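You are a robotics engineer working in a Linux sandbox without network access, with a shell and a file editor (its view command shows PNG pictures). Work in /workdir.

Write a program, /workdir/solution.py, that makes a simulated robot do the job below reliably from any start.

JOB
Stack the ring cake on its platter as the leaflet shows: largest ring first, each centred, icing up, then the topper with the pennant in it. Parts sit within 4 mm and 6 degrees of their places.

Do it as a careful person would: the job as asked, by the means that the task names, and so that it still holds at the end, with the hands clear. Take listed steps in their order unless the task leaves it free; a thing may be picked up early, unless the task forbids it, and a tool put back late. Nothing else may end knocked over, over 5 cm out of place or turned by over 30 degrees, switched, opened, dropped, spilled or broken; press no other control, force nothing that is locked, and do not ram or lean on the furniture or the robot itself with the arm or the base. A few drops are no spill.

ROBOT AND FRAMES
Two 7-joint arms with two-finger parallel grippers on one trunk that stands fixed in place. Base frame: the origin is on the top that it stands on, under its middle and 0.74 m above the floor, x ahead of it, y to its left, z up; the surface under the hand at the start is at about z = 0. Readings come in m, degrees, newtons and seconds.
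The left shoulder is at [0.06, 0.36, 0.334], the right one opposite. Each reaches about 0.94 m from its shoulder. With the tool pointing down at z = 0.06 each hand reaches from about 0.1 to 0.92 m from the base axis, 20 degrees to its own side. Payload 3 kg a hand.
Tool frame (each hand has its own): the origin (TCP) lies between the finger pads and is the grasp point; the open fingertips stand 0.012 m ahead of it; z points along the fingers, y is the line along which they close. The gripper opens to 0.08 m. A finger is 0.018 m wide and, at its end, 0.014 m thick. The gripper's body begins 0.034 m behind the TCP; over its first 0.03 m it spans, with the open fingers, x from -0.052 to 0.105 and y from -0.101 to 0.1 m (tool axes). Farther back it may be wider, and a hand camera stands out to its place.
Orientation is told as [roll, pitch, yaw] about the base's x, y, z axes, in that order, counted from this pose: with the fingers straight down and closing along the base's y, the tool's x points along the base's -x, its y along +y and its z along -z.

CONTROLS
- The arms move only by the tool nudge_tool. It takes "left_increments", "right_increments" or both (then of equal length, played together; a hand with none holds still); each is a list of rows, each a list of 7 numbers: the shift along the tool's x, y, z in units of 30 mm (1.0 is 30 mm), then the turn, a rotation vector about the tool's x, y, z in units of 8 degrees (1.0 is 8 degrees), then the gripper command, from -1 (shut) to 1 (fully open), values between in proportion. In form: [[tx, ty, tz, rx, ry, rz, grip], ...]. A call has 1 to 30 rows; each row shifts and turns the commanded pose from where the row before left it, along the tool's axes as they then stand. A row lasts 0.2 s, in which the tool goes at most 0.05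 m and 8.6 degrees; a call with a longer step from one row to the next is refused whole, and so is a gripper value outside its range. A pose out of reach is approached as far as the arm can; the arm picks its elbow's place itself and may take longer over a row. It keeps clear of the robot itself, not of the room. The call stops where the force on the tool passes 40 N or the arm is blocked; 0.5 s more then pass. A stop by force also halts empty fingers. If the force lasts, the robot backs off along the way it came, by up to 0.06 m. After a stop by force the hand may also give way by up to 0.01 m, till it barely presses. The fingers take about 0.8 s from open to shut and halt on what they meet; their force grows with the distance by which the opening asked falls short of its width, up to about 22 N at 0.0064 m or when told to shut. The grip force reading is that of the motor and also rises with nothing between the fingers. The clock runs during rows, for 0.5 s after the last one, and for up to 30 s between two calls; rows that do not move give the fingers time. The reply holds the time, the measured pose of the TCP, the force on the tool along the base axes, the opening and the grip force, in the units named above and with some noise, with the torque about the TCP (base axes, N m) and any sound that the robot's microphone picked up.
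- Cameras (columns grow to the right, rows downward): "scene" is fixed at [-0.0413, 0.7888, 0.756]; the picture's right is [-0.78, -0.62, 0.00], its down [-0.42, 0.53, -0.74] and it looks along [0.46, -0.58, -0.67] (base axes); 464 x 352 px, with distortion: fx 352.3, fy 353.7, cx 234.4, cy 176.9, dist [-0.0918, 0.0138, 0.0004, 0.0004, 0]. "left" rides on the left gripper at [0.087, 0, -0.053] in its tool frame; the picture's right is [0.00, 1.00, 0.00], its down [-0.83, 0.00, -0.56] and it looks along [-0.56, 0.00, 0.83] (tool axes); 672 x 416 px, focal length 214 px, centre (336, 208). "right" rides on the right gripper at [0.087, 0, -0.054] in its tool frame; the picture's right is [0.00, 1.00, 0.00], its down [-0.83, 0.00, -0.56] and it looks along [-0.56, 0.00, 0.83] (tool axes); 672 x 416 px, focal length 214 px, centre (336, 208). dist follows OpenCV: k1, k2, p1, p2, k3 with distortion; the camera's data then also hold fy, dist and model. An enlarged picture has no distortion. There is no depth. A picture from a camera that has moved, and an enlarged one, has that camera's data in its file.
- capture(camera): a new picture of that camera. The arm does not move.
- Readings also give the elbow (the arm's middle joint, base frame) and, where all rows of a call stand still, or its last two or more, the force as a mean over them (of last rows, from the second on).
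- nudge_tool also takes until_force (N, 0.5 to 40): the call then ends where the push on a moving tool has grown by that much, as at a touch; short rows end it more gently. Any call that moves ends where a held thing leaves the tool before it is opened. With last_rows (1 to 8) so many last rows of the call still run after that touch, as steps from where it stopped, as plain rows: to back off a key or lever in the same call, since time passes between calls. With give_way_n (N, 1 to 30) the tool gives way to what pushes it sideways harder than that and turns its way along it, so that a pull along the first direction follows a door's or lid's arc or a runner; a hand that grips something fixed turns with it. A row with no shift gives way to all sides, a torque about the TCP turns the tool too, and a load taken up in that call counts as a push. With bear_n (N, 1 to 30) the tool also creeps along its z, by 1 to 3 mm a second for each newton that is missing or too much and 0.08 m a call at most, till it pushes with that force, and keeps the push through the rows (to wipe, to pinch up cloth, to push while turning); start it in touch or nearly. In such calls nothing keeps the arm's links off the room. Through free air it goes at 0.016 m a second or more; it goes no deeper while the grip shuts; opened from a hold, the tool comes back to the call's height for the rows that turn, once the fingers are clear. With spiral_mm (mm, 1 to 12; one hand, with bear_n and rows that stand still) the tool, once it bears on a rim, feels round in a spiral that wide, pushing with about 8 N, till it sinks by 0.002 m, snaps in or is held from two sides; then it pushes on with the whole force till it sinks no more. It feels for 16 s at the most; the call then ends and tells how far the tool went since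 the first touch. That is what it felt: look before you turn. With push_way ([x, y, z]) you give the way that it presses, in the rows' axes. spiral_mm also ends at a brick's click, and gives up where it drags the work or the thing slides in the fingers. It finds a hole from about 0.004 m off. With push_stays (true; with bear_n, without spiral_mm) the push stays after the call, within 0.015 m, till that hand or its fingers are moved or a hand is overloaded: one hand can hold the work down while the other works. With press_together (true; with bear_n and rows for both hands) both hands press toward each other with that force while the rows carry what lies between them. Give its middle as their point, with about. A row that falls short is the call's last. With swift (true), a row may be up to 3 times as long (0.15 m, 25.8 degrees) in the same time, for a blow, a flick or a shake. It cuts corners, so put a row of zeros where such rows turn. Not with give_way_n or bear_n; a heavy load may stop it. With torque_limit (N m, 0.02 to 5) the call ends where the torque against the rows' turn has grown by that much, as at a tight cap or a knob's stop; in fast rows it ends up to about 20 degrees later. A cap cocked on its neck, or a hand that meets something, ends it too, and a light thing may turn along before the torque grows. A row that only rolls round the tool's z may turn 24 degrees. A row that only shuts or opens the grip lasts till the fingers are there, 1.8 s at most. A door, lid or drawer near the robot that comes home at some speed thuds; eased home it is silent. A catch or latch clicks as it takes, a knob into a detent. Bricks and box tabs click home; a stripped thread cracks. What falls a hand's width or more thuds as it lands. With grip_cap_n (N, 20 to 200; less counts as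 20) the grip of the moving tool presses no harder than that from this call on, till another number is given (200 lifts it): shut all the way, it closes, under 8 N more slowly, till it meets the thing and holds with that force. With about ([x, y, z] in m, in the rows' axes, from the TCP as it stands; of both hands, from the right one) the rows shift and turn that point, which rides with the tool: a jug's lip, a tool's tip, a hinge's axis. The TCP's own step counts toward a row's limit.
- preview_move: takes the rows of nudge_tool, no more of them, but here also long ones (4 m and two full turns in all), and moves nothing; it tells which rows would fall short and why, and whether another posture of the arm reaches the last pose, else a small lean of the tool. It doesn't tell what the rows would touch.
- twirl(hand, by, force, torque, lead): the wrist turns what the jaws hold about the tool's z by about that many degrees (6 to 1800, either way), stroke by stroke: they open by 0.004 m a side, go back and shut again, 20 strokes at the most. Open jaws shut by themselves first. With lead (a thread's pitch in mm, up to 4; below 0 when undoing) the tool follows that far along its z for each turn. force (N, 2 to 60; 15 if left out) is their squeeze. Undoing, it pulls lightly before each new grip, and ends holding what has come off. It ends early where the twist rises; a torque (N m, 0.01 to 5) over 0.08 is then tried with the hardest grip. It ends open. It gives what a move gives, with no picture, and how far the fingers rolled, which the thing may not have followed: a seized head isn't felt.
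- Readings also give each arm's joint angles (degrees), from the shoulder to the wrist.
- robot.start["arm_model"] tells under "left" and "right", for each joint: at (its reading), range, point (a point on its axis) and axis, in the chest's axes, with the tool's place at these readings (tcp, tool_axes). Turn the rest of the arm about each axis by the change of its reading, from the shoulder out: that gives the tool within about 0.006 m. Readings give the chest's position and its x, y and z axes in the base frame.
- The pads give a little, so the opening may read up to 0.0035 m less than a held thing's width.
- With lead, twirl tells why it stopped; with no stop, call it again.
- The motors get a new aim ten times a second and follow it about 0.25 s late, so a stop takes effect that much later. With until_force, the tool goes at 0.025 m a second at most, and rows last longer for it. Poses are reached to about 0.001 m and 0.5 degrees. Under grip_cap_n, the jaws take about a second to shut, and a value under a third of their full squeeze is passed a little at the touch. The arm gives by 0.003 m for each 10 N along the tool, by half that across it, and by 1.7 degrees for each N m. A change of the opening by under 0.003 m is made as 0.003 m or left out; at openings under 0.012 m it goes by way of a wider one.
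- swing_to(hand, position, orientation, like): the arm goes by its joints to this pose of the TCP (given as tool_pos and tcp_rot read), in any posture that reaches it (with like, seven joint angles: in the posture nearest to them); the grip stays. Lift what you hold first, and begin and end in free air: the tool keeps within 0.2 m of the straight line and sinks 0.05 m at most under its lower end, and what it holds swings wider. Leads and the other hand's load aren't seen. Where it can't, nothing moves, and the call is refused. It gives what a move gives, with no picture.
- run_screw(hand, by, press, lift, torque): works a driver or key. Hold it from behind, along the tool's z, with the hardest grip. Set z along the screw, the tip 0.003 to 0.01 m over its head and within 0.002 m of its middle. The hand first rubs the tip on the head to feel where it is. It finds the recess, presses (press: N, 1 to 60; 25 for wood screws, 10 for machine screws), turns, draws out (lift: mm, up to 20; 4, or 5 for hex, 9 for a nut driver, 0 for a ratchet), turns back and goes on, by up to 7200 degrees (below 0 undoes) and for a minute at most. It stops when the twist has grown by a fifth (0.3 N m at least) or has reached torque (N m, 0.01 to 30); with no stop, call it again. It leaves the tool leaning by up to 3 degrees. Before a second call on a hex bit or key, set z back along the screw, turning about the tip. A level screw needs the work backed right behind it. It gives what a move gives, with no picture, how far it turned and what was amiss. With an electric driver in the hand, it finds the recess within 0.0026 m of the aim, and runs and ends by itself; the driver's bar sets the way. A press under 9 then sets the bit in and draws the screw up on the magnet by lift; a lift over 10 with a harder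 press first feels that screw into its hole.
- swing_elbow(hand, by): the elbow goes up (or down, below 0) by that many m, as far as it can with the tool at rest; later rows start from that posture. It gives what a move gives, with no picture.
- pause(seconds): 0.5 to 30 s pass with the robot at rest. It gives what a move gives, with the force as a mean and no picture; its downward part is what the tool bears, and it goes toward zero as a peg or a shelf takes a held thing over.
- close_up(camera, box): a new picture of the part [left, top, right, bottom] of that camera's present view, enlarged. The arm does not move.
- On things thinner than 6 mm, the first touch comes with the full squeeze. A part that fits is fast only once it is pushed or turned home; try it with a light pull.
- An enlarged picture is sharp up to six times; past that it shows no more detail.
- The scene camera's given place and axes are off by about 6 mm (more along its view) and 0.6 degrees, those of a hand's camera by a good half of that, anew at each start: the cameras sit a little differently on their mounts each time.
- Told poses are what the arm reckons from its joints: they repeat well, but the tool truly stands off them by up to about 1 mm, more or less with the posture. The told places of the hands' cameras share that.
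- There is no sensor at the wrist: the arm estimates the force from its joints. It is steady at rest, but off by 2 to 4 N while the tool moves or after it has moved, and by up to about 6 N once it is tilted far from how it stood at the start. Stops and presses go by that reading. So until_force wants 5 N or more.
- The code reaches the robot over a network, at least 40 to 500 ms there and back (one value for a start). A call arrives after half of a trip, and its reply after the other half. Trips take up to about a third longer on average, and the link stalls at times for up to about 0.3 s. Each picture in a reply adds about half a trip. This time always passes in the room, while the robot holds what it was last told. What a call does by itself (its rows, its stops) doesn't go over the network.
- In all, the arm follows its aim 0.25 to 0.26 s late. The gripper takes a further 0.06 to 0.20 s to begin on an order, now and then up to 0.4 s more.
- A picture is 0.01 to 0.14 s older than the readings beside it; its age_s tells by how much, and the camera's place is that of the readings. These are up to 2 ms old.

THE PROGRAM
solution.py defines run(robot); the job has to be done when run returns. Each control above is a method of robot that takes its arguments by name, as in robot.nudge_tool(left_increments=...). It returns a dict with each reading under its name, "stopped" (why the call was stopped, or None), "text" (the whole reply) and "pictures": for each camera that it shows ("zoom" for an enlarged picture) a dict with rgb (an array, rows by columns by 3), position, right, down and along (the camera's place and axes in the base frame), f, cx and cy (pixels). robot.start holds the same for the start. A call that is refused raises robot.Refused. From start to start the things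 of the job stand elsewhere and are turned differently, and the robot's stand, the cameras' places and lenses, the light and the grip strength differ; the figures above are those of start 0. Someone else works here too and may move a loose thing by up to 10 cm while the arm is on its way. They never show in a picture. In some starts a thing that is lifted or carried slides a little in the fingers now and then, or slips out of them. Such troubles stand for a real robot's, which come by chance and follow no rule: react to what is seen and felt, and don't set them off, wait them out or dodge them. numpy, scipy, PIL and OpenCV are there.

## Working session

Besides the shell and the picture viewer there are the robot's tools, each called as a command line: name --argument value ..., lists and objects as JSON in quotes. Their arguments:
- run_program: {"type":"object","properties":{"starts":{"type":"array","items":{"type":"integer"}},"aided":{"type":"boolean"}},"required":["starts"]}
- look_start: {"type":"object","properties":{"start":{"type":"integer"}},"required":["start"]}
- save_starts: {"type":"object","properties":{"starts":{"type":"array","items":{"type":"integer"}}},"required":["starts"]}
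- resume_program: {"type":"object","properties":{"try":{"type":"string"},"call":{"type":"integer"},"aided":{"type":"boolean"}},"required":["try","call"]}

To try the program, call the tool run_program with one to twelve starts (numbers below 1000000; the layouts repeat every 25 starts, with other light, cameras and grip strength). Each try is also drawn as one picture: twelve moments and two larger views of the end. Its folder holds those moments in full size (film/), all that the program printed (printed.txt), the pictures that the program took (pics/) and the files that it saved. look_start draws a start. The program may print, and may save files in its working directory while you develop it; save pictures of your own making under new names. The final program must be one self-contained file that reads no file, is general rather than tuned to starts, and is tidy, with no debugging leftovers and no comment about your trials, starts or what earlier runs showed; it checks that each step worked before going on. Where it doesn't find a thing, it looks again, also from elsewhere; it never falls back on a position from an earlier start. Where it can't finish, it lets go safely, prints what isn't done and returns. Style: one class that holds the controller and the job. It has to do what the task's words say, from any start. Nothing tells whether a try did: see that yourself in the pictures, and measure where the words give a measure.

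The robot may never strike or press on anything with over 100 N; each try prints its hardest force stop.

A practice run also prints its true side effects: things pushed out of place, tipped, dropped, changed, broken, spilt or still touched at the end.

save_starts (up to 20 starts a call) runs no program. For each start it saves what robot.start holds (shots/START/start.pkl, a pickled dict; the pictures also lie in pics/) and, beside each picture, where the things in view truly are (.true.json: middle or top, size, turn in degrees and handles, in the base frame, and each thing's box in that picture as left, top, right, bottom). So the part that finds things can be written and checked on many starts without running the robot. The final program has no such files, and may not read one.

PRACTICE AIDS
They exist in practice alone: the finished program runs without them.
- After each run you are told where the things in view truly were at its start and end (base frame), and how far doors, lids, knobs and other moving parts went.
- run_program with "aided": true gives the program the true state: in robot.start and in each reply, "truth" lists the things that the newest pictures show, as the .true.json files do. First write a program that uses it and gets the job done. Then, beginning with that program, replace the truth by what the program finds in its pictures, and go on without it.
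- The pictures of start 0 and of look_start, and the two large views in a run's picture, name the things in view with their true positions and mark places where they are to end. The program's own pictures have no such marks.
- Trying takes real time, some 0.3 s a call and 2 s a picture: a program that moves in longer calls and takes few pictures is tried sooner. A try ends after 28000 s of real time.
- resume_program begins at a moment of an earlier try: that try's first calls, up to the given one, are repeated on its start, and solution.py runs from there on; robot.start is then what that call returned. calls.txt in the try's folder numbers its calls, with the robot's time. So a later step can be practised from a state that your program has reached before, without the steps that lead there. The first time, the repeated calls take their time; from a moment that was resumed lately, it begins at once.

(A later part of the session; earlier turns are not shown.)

```bash
cd /workdir; cat solution.py | sed -n 960,1265p
```

```text
        asked, calm = hold, 0
        for _ in range(10):
            width, force = self.set_opening(hand, asked)
            pressing = abs(width - hold) < 0.0022 and force > 0.6 and not self.readings["stopped"]
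            calm = calm + 1 if pressing and abs(width - asked) < 0.0007 else 0
            if calm == 2:
                break
            if pressing:
                asked = width
        return pressing

    def take_hold(self, hand, name):
        """Closes the fingers on a thing, or spreads them in a large ring, and tells whether they met it."""
        hold = self.grip_plan(name)[1]
        if name not in RINGS:
            return self.set_opening(hand, hold)[0] > hold + 0.003
        if name in SMALL_RINGS:
            return self.pinch(hand, hold)
        for asked in (hold, min(hold + 0.0031, 0.08)):
            if asked - self.set_opening(hand, asked)[0] > 0.001:
                return True
        return False

    def let_go(self, hand, name):
        """Frees the fingers and draws the hand back."""
        if self.held[hand]:
            self.things[name] = self.tool(hand) @ self.held[hand][1]
        self.held[hand] = None
        free, width = self.grip_plan(name)[0], self.readings[hand + "_gripper_width"]
        self.set_opening(hand, free if name in RINGS else max(free, min(width + 0.015, 0.06)))
        way = -self.aim[hand][:3, 2] if sideways(self.aim[hand]) else UP
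        self.move(hand, [frame(0.04 * way) @ self.aim[hand]], step=0.015)

    def lower(self, hand, path, step=0.002):
        """Lowers the hand gently. Returns by how much it fell short, as when it touched something."""
        self.move(hand, path, step=step, until_force=5)
        return self.aim[hand][2, 3] - path[-1][2, 3]

    def see_held(self, hand):
        """Returns the pose of the held ring or topper in the tool's frame, or None if it is not seen there."""
        name, held = self.held[hand]
        pose = self.tool(hand) @ held
        view = self.look(hand, place_points(pose, 0.015 * UP), 2.5) if name == "topper" else self.look(hand)
        squeeze = np.eye(4)
        if name in SMALL_RINGS:
            squeeze[:3, :3] += (view.opening * 1000 / name - 1) * np.outer(held[1, :3], held[1, :3])
        fits = [self.fit([view], {name: (raised(pose, -slide) @ squeeze, (0.002, give, 0.03))}, 0.005)
                for slide, give in ((0, 0), (0.005, 0.003), (0.011, 0.003))]
        shares = np.array([fit[1][name] for fit in fits])
        best = np.argmax(shares + [0.08, 0, 0])
        seen = np.linalg.inv(view.tool) @ fits[best][0][name] @ np.linalg.inv(squeeze)
        slide = np.linalg.norm((seen - held)[:3, 3])
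        if shares[best] < 0.4 or slide > 0.014:
            return None
        if name in RINGS and slide < 0.002:
            seen[:3, 3] = held[:3, 3]
        return seen if shares[best] > 0.75 or (shares[best] > 0.6 and slide > 0.003) else held

    def check_hold(self, hand):
        """Tells whether the hand still has its load, by touch and by sight, and notes how it lies in the fingers."""
        name, held = self.held[hand]
        felt = self.feels_hold(hand)
        seen = self.see_held(hand) if name != "pennant" else None
        if felt or (seen is not None and seen is not held):
            self.held[hand] = (name, held if seen is None else seen)
            return True
        self.upset = True
        self.let_go(hand, name)
        return False

    def pick(self, hand, name, grip):
        """Takes a thing, after two more looks at it on the way down. Fails if it has moved or isn't held well."""
        self.opening[hand] = self.wide_enough(name, grip)
        guide = "platter" if name in self.stack else name
        for height in (0.075, 0.03):
            before = self.things[name]
            above = raised(before @ grip, height)
            if not (self.travel(hand, above) if height > 0.05 else self.move(hand, [above])):
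                return False
            small = guide in ("topper", "pennant")
            view = self.look(hand, place_points(before, 0.035 * UP), 2) if small else self.look(hand)
            if not self.see(view, guide) or np.linalg.norm((self.things[name] - before)[:3, 3]) > 0.006:
                return False
        grasp = self.things[name] @ grip
        self.move(hand, [raised(grasp, 0.024)], settle=0)
        if name == "pennant" and not upright(self.things[name]):
            short = self.lower(hand, [raised(grasp, 0.004), raised(grasp, -0.004)], 0.0015) - 0.008
            self.move(hand, [raised(self.aim[hand], -0.0007)])
        else:
            short = self.lower(hand, [grasp], 0.003)
        if short > 0.002 or not self.take_hold(hand, name):
            self.let_go(hand, name)
            return False
        held = np.linalg.inv(self.tool(hand)) @ self.things[name]
        held[1, 3] = 0  # the fingers centre what they hold
        self.held[hand] = (name, held)
        if name in self.stack:
            self.stack.remove(name)
        self.move(hand, [raised(grasp, 0.03)], step=0.012)
        if self.check_hold(hand) and name in RINGS and np.linalg.norm((self.held[hand][1] - held)[:3, 3]) > 0.004:
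            self.set_down(hand, grasp)
        return self.held[hand] is not None

    def set_down(self, hand, release):
        """Sets the load down on what lies below the given pose of the hand."""
        name = self.held[hand][0]
        above = raised(release, 0.03)
        if self.swing(hand, above) if sideways(self.aim[hand]) else self.cross(hand, above):
            self.lower(hand, [raised(release, 0.001)])
        self.let_go(hand, name)

    def sweep(self, hand, start, stroke):
        """Feels for the board with shut fingers and strokes gently along it, just clear of it."""
        self.opening[hand] = 0
        if self.travel(hand, raised(start, 0.07)) and self.lower(hand, [raised(start, 0.004)], 0.004) < 0.002:
            self.lower(hand, [raised(start, -0.003)], 0.001)
            self.move(hand, [raised(self.aim[hand], 0.0015)])
            self.move(hand, [frame(stroke) @ self.aim[hand]], step=0.004, until_force=7)
        self.move(hand, [raised(self.aim[hand], 0.05)])

    def over_seat(self, hand, rotation, gap):
        """The pose of the hand in which what it holds stands upright, that far above its seat."""
        name, held = self.held[hand]
        rotation = turn(np.cross(rotation @ held[:3, 2], UP)) @ rotation
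        return frame(self.seat(name)[:3, 3] + gap * UP - rotation @ held[:3, 3], rotation)

    def carry(self, hand, rotation):
        """Brings the load over its seat, and looks from there whether the platter is still where it was."""
        name = self.held[hand][0]
        gap = {"topper": PEG_LENGTH, "pennant": SOCKET_DEPTH + 0.006}.get(name, 0) + 0.014
        for _ in range(4):
            goal, before = self.over_seat(hand, rotation, gap), self.things["platter"]
            route = self.swing if sideways(goal) else self.cross
            if not route(hand, goal) or (name == "topper" and not self.check_hold(hand)):
                return False
            if not sideways(goal) and not self.see(self.look(hand), "platter"):
                self.move(hand, [raised(goal, 0.08)])
                if not self.spot("platter", [self.look(hand)]):
                    return False
            elif np.linalg.norm(self.things["platter"] - before) < 0.004:
                return self.feels_hold(hand)
        return False

    def put(self, hand, rotation):
        """Lowers a ring or the topper onto its seat and lets go once it is down."""
        name = self.held[hand][0]
        gaps = (PEG_LENGTH + 0.006, 0.0012) if name == "topper" else (0.008, 0.0023 if name > 80 else 0.0033)
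        path = [frame(SIGHT_BIAS * rotation[:, 0] * [1, 1, 0]) @ self.over_seat(hand, rotation, gap) for gap in gaps]
        if self.lower(hand, path, 0.003) > 0.002:
            self.move(hand, [raised(path[0], 0.008)])
            return False
        self.let_go(hand, name)
        return True

    def sight_pennant(self, hand, guesses):
        """Measures the pennant against the topper with the cameras of both hands."""
        point = self.things["topper"][:3, 3] + 0.06 * UP
        views = [self.look(hand, point + 0.015 * UP, 1.3 if sideways(self.aim[hand]) else 2),
                 self.look(OTHER[hand], point, 3.5)]
        topper = self.fit(views, {"topper": (self.things["topper"], (0.003, 0.002, 0.02))}, 0.005)[0]["topper"]
        base = {"topper": (topper, (0.002, 0.002, 0.02))}
        fits = [self.fit(views, {**base, "pennant": (guess, (0.002, 0.002, 0.04))}, 0.002) for guess in guesses]
        poses, share, _ = max(fits, key=lambda fit: fit[1]["pennant"])
        if min(share.values()) < 0.5:
            return None
        self.things["topper"] = poses["topper"]
        return poses["pennant"]

    def insert(self, hand, rotation):
        """Guides the pennant's foot into the topper while the other hand's camera watches from the side."""
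        watcher, turned = OTHER[hand], facing(135 * SIDE[hand], -37)
        eye = self.things["topper"][:3, 3] + 0.04 * UP - 0.26 * turned @ [-0.56, 0, 0.83]
        self.working.add(watcher)
        if not self.cross(watcher, frame(eye - turned @ CAMERA, turned)):
            return False
        aside = np.cross(rotation[:, 1], UP)
        offsets = [y * aside - z * UP for y in (0, -0.003, 0.003) for z in np.arange(-0.003, 0.016, 0.003)]
        for attempt in range(6):
            expected = self.tool(hand) @ self.held[hand][1]
            pose = self.sight_pennant(hand, [frame(offset) @ expected for offset in offsets])
            if pose is None or not self.feels_hold(hand):
                return False
            self.held[hand] = ("pennant", np.linalg.inv(self.tool(hand)) @ pose)
            miss = pose[:3, 3] - place_points(self.things["topper"], TOPPER_HEIGHT * UP)
            if miss[2] < 0.005 and np.hypot(*miss[:2]) < 0.0006 + 0.0002 * attempt:
                break
            lag = (self.aim[hand] - self.tool(hand))[:3, 3] * [1, 1, 0] * (miss[2] < 0.005)
            path = [frame(lag) @ self.over_seat(hand, rotation, SOCKET_DEPTH + gap) for gap in (0.01, 0.003)]
            self.move(hand, path, step=0.003)
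            offsets = [-z * UP for z in np.arange(0, 0.01, 0.003)]
        else:
            return False
        if self.lower(hand, [raised(self.aim[hand], 0.002 - SOCKET_DEPTH - miss[2])]) > 0.008:
            self.move(hand, [self.over_seat(hand, rotation, SOCKET_DEPTH + 0.02)], step=0.01)
            return False
        self.let_go(hand, "pennant")
        return True

    # ------------------------------------------------------------------ the job

    def see_seated(self, name):
        """Looks for a part on top of the cake, and notes its pose if it is there."""
        seat = self.seat(name)
        if name == "pennant":
            guess = frame(seat[:3, 3], self.things[name][:3, :3])
            pose = self.sight_pennant(self.hand, [guess]) if len(self.working) == 2 else None
            self.things[name] = guess if pose is None else pose
            return pose is not None
        self.things[name], self.undermined = seat, False
        view = self.look_down(self.hand, seat[:3, 3], max(0.3, seat[2, 3] + 0.2))
        shifts = np.vstack([[0, 0, 0], circle(0.015, 0, 8), circle(0.03, 0, 12)])
        if not (view and self.see(view, "platter") and self.see(view, name, shifts if name in RINGS else shifts[:1])):
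            return False
        if name in RINGS and self.off_centre(self.things[name]) < 0.006:
            view, pose = self.enlarge(view, name)
            sunk = pose[2, 3] < seat[2, 3] - RING_HEIGHT / 2
            self.things[name] = frame([*pose[:2, 3], seat[2, 3] - sunk * RING_HEIGHT], seat[:3, :3])
            self.undermined = sunk or not self.hole_is_clear(view, name, pose)
            self.icing_up = self.shows_icing(view, name, pose)
        return True

    def check(self, name):
        """Finds a part anew, on the cake if it was last over it, and tells whether it sits in its place."""
        if self.off_centre(self.things[name]) < OVER_CAKE:
            if name not in self.stack:
                self.stack.append(name)
            if self.see_seated(name):
                pose, beneath = self.things[name], self.things[("platter", *PARTS)[PARTS.index(name)]]
                level = pose[2, 2] > np.cos(np.radians(5)) and abs((pose - self.seat(name))[2, 3]) < 0.003
                centred = name == "pennant" or self.off_centre(pose) < 0.003
                return level and centred and np.hypot(*(pose - beneath)[:2, 3]) < 0.0033 and not self.undermined
            self.stack.remove(name)
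        if not self.find(name):
            del self.things[name]
        return False

    def install(self, name, hand, grip, release):
        """Takes a part and brings it to its seat or to a spot on the board; what can't be placed is put back."""
        if not self.pick(hand, name, grip):
            return
        if self.off_centre(release @ np.linalg.inv(grip)) > OVER_CAKE:
            self.upset = name in RINGS
            self.set_down(hand, release)
            return
        for _ in range(3):
            deliver = self.insert if name == "pennant" else self.put
            if (self.carry(hand, release[:3, :3]) and deliver(hand, release[:3, :3])) or not self.held[hand]:
                return
            if not self.feels_hold(hand) and not self.check_hold(hand):
                return
            if OTHER[hand] in self.working:
                self.park(OTHER[hand])
        self.set_down(hand, self.things[name] @ grip)
        self.find("platter")
        self.upset = True

    def attempt(self, name):
        """Does the next thing that brings a part nearer to its seat."""
        if name in RINGS[1:] and name not in self.stack:
            self.find_turn(name)
        pose = self.things[name]
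        plan = self.plan(name) or (not upright(pose) and name not in RINGS and self.plan_detour(name))
        if plan:
            self.install(name, *plan)
        elif name not in self.stack and (name in RINGS or not upright(pose)):
            plan = self.plan_sweep(name)
            if plan:
                self.sweep(*plan)

    def build(self):
        """Installs the parts in their order, and steps back if the one beneath has been upset."""
        attempts = dict.fromkeys(PARTS, 0)
        while self.done < len(PARTS):
            name = PARTS[self.done]
            attempts[name] += 1
            if attempts[name] > 10 or not (name in self.things or self.find(name)):
                return
            self.upset = False
            self.attempt(name)
            if self.check(name):
                if not self.icing_up:
                    print(f"The ring of {name} mm lies icing down, and the hands cannot turn it over.")
                    return
                self.done += 1
            elif self.upset and self.done and name not in self.stack and not self.check(PARTS[self.done - 1]):
                self.done -= 1

    def run(self):
        """Does the job, leaves the hands empty and clear, and tells what is not done."""
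        try:
            if self.survey():
                self.build()
        except self.robot.Refused as refusal:
            print(f"The robot refused a call: {refusal}")
        for hand, load in self.held.items():
            if load:
                self.set_down(hand, self.things[load[0]] @ np.linalg.inv(load[1]))
        for hand in sorted(self.working):
            self.park(hand)
        self.travel("left", frame(self.shoulder["left"] + [0.42, 0.15, 0.02], facing(0)))  # leaves the cake in view
        left = [f"ring of {name} mm" if name in RINGS else name for name in PARTS[self.done:]]
        print("Not in place: " + ", ".join(left) if left else "The cake is stacked, with topper and pennant.")


def run(robot):
    RingCake(robot).run()
```

```bash
cd /workdir; ls runs/058_start228/pics | grep png | awk -F_ '$1>=420 && $1<=500' | tr '\n' ' '; echo; sed -n 375,425p runs/058_start228/calls.txt; 
python - <<'E'
import difflib
def S(d):
    C=[l.split() for l in open('runs/058_start%d/calls.txt'%d)]
    return C,''.join({'nudge_tool':'n','swing_to':'s','capture':'c','close_up':'z','pause':'P'}[c[3]] for c in C)
for d in (223,224,226):
    C,s=S(d); print(d,s)
E
```

```text
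424_right.png 426_right.png 433_right.png 436_right.png 446_right.png 452_right.png 459_left.png 463_left.png 464_zoom.png 468_left.png 469_zoom.png 473_left.png 474_zoom.png 480_right.png 482_right.png 490_right.png 492_right.png 499_right.png 500_zoom.png 
375 470.1 s nudge_tool
376 474.8 s swing_to
377 475.5 s nudge_tool
378 478.8 s swing_to
379 480.5 s nudge_tool
380 480.6 s capture
381 481.8 s nudge_tool
382 481.9 s capture
383 482.7 s nudge_tool
384 485.1 s nudge_tool
385 486.4 s nudge_tool
386 487.4 s nudge_tool
387 488.4 s nudge_tool
388 489.8 s nudge_tool
389 489.8 s capture
390 494.9 s nudge_tool
391 495.0 s capture
392 496.1 s pause
393 497.2 s pause
394 498.3 s pause
395 499.4 s pause
396 500.4 s pause
397 501.6 s pause
398 502.6 s pause
399 503.7 s pause
400 504.8 s pause
401 504.8 s capture
402 506.1 s nudge_tool
403 507.4 s nudge_tool
404 508.4 s nudge_tool
405 510.8 s swing_to
406 511.8 s nudge_tool
407 511.8 s capture
408 512.8 s nudge_tool
409 516.9 s swing_to
410 517.6 s nudge_tool
411 521.6 s swing_to
412 522.6 s nudge_tool
413 522.7 s capture
414 523.8 s nudge_tool
415 524.5 s swing_to
416 525.7 s nudge_tool
417 525.8 s capture
418 525.9 s close_up
419 526.9 s nudge_tool
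420 527.7 s swing_to
421 528.9 s nudge_tool
422 528.9 s capture
423 529.1 s close_up
424 530.1 s nudge_tool
425 532.0 s swing_to
223 nsnnsncnsnsncnsncnsncnsnsncnsncnsncncnnnnncncnnnnsncznsncznsncznsncncnnnncncnnnnsncznsncznsnsncznsncncnnnncncnnnnsncznsncznsncznsnsncncnnnnncncnnnnsncznsncznsnsncznsncncnnnncncnnnnsncznsncznsncznsnsncncnnnncncnnnnsncznsncznsncznsncncnnnncncnnnnsncznsncznsncznsncncnnnncncnnnnsncznsncznsncznsnsncncnnnnncncnnnnsncznsncznsncznsncncnnnnncnncnnnnsncznsncznsncznsnsncncnnnnncncnnnnsncznsnznznnnnznzcnnnnsncnsnznznsnsncnsncnsncnsnsncnsncnsncnsnznznnnnncnzznzznnnzznsnnsnsn
224 nsnnsncnsnsncnsncnsncnsnsncnsncnsncncnnnnncncnnnnsncznsncznsncznsncncnnnnncncnnnnsncznsncznsnsncznsncncnnnncncnnnnsncznsncznsncznsnsncncnnnncncnnnnsncznsncznsnsncznsncncnnnncncnnnnsncznsncznsncznsnsncncnnnncncnnnnsncznsncznsncznsncncnnnncncnnnnsncznsncznsncznsncncnnnncncnnnnsncznsncznsncznsnsncncnnnnnnnnncncnnnnsncznsncznsncznsncncnnnnnnncncnnnnsncznsncznsncznsnsncncnnnnnnncncnnnnsncznsnznznnnnznzcnnnnsncnsnznznnnnncnzznzznnnzznsnnsnsn
226 nsnnsncnsnsncnsncnsncnsnsncnsncnsncncnnnnncncnnnnsncznsncznsncznsncncnnnncncnnnnsncznsncznsnsncznsncncnnnncncnnnnsncznsncznsncznsnsncncnnnncncnnnnsncznsncznsnsncznsncncnnnncncnnnnsncznsncznsncznsnsncncnnnncncnnnnsncznsncznsncznsncncnnnncncnnnnsncznsncznsncznsncncnnnncncnnnnsncznsncznsncznsnsncncnnnnncncnnnnsncznsncznsncznsncncnnnnncncnnnnsncznsncznsncznsnsncncnnnnncnncnnnnsncznsnznznnnnznzcnnnnsncnsnznznnnnncnzznzznnnzznsnnsnsn
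```

```bash
cd /workdir; python - <<'E'
import cv2,os,numpy as np
def sheet(d,names,out,cols=3):
    ims=[]
    for n in names:
        im=cv2.imread('runs/058_start%d/pics/%s.png'%(d,n)); im=cv2.resize(im,(560,347))
        cv2.putText(im,n,(5,20),0,0.7,(0,0,255),2); ims.append(im)
    while len(ims)%cols: ims.append(np.zeros_like(ims[0]))
    cv2.imwrite(out,np.vstack([np.hstack(ims[i:i+cols]) for i in range(0,len(ims),cols)]))
sheet(228,['426_right','433_right','436_right','446_right','452_right','459_left','463_left','464_zoom','480_right'],'v228.png')
print(sorted(f[:-4] for f in os.listdir('runs/058_start223/pics') if f.endswith('.png'))[-22:])
n=sorted(f[:-4] for f in os.listdir('runs/058_start223/pics') if f.endswith('.png'))
sheet(223,n[-19:-7],'v223.png')
E
```

```text
['430_zoom', '435_zoom', '438_zoom', '439_right', '446_right', '450_zoom', '452_zoom', '459_left', '463_left', '467_left', '474_right', '478_right', '482_right', '486_zoom', '488_zoom', '495_right', '497_zoom', '498_zoom', '500_zoom', '501_zoom', '505_zoom', '506_zoom']
```

View /workdir/v228.png

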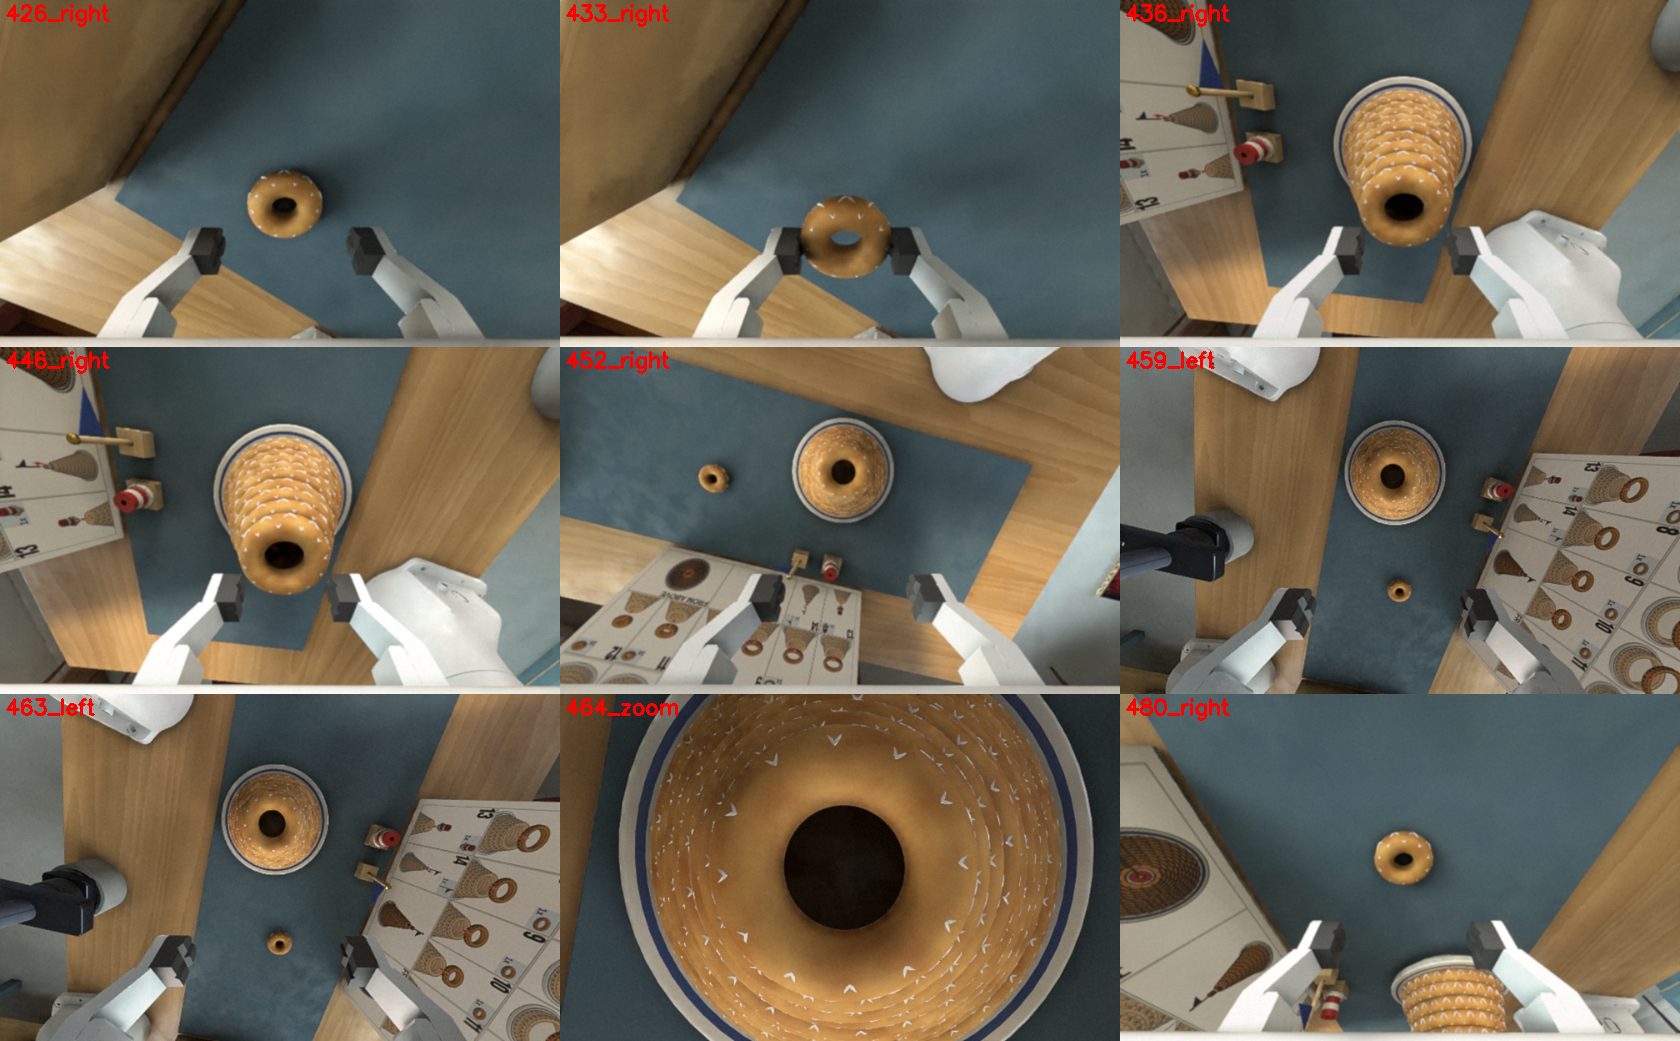

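View /workdir/v223.png

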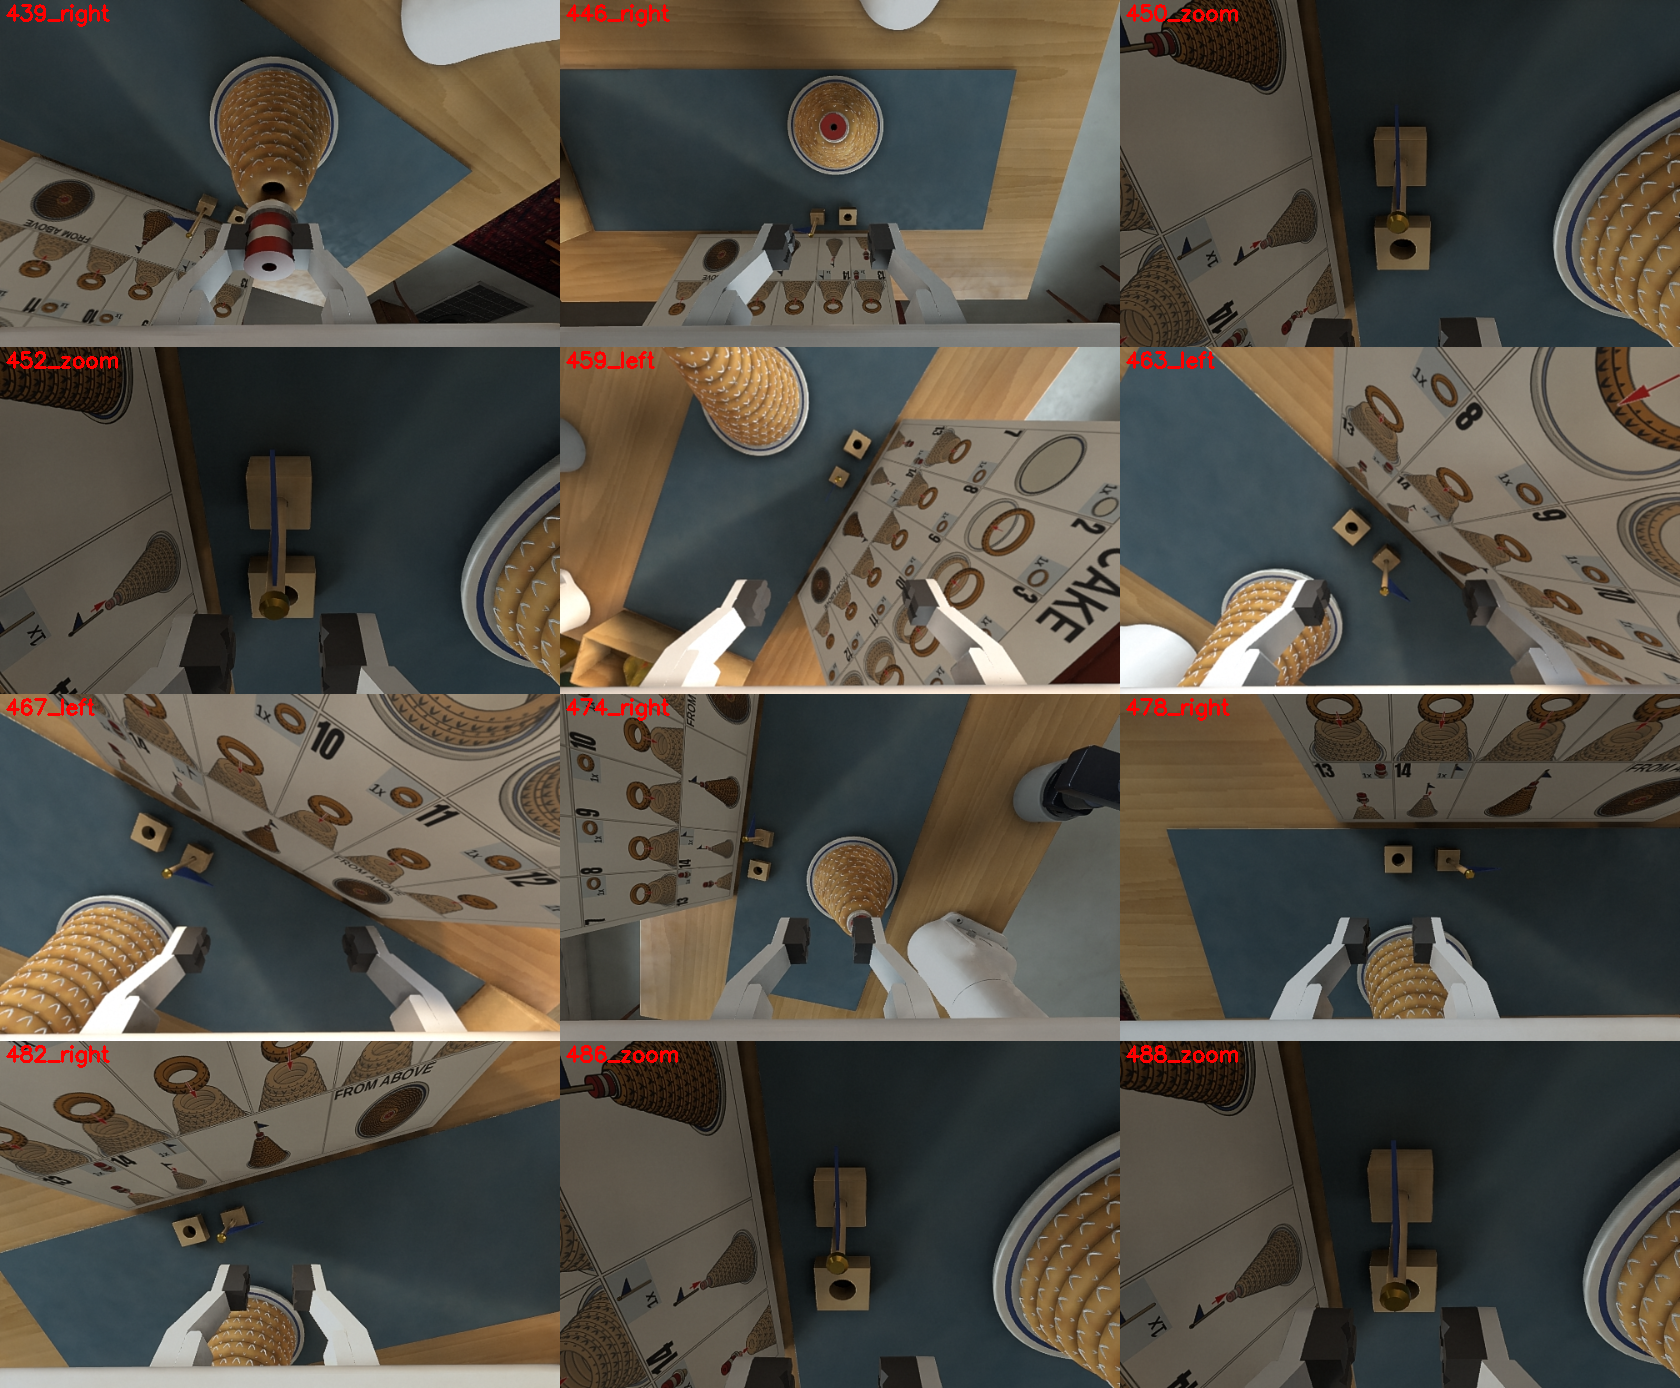

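```bash
cd /workdir; python - <<'E'
import cv2,os,numpy as np
rows=[]
for d,key,offs in ((222,'085_right',(-1,0,1,6)),(228,'162_right',(-1,0,1,6)),(229,'269_right',(-1,0,1,6)),(230,'213_left',(-1,0,1,6)),(231,'236_right',(-1,0,1,6)),(231,'402_left',(-1,0,1,2))):
    n=sorted(f[:-4] for f in os.listdir('runs/058_start%d/pics'%d) if f.endswith('.png')); k=n.index(key)
    ims=[]
    for o in offs:
        im=cv2.resize(cv2.imread('runs/058_start%d/pics/%s.png'%(d,n[k+o])),(420,260))
        cv2.putText(im,'%d %s'%(d,n[k+o]),(5,20),0,0.6,(0,0,255),2); ims.append(im)
    rows.append(np.hstack(ims))
cv2.imwrite('vrest.png',np.vstack(rows))
E
```

```text
(no output)
```

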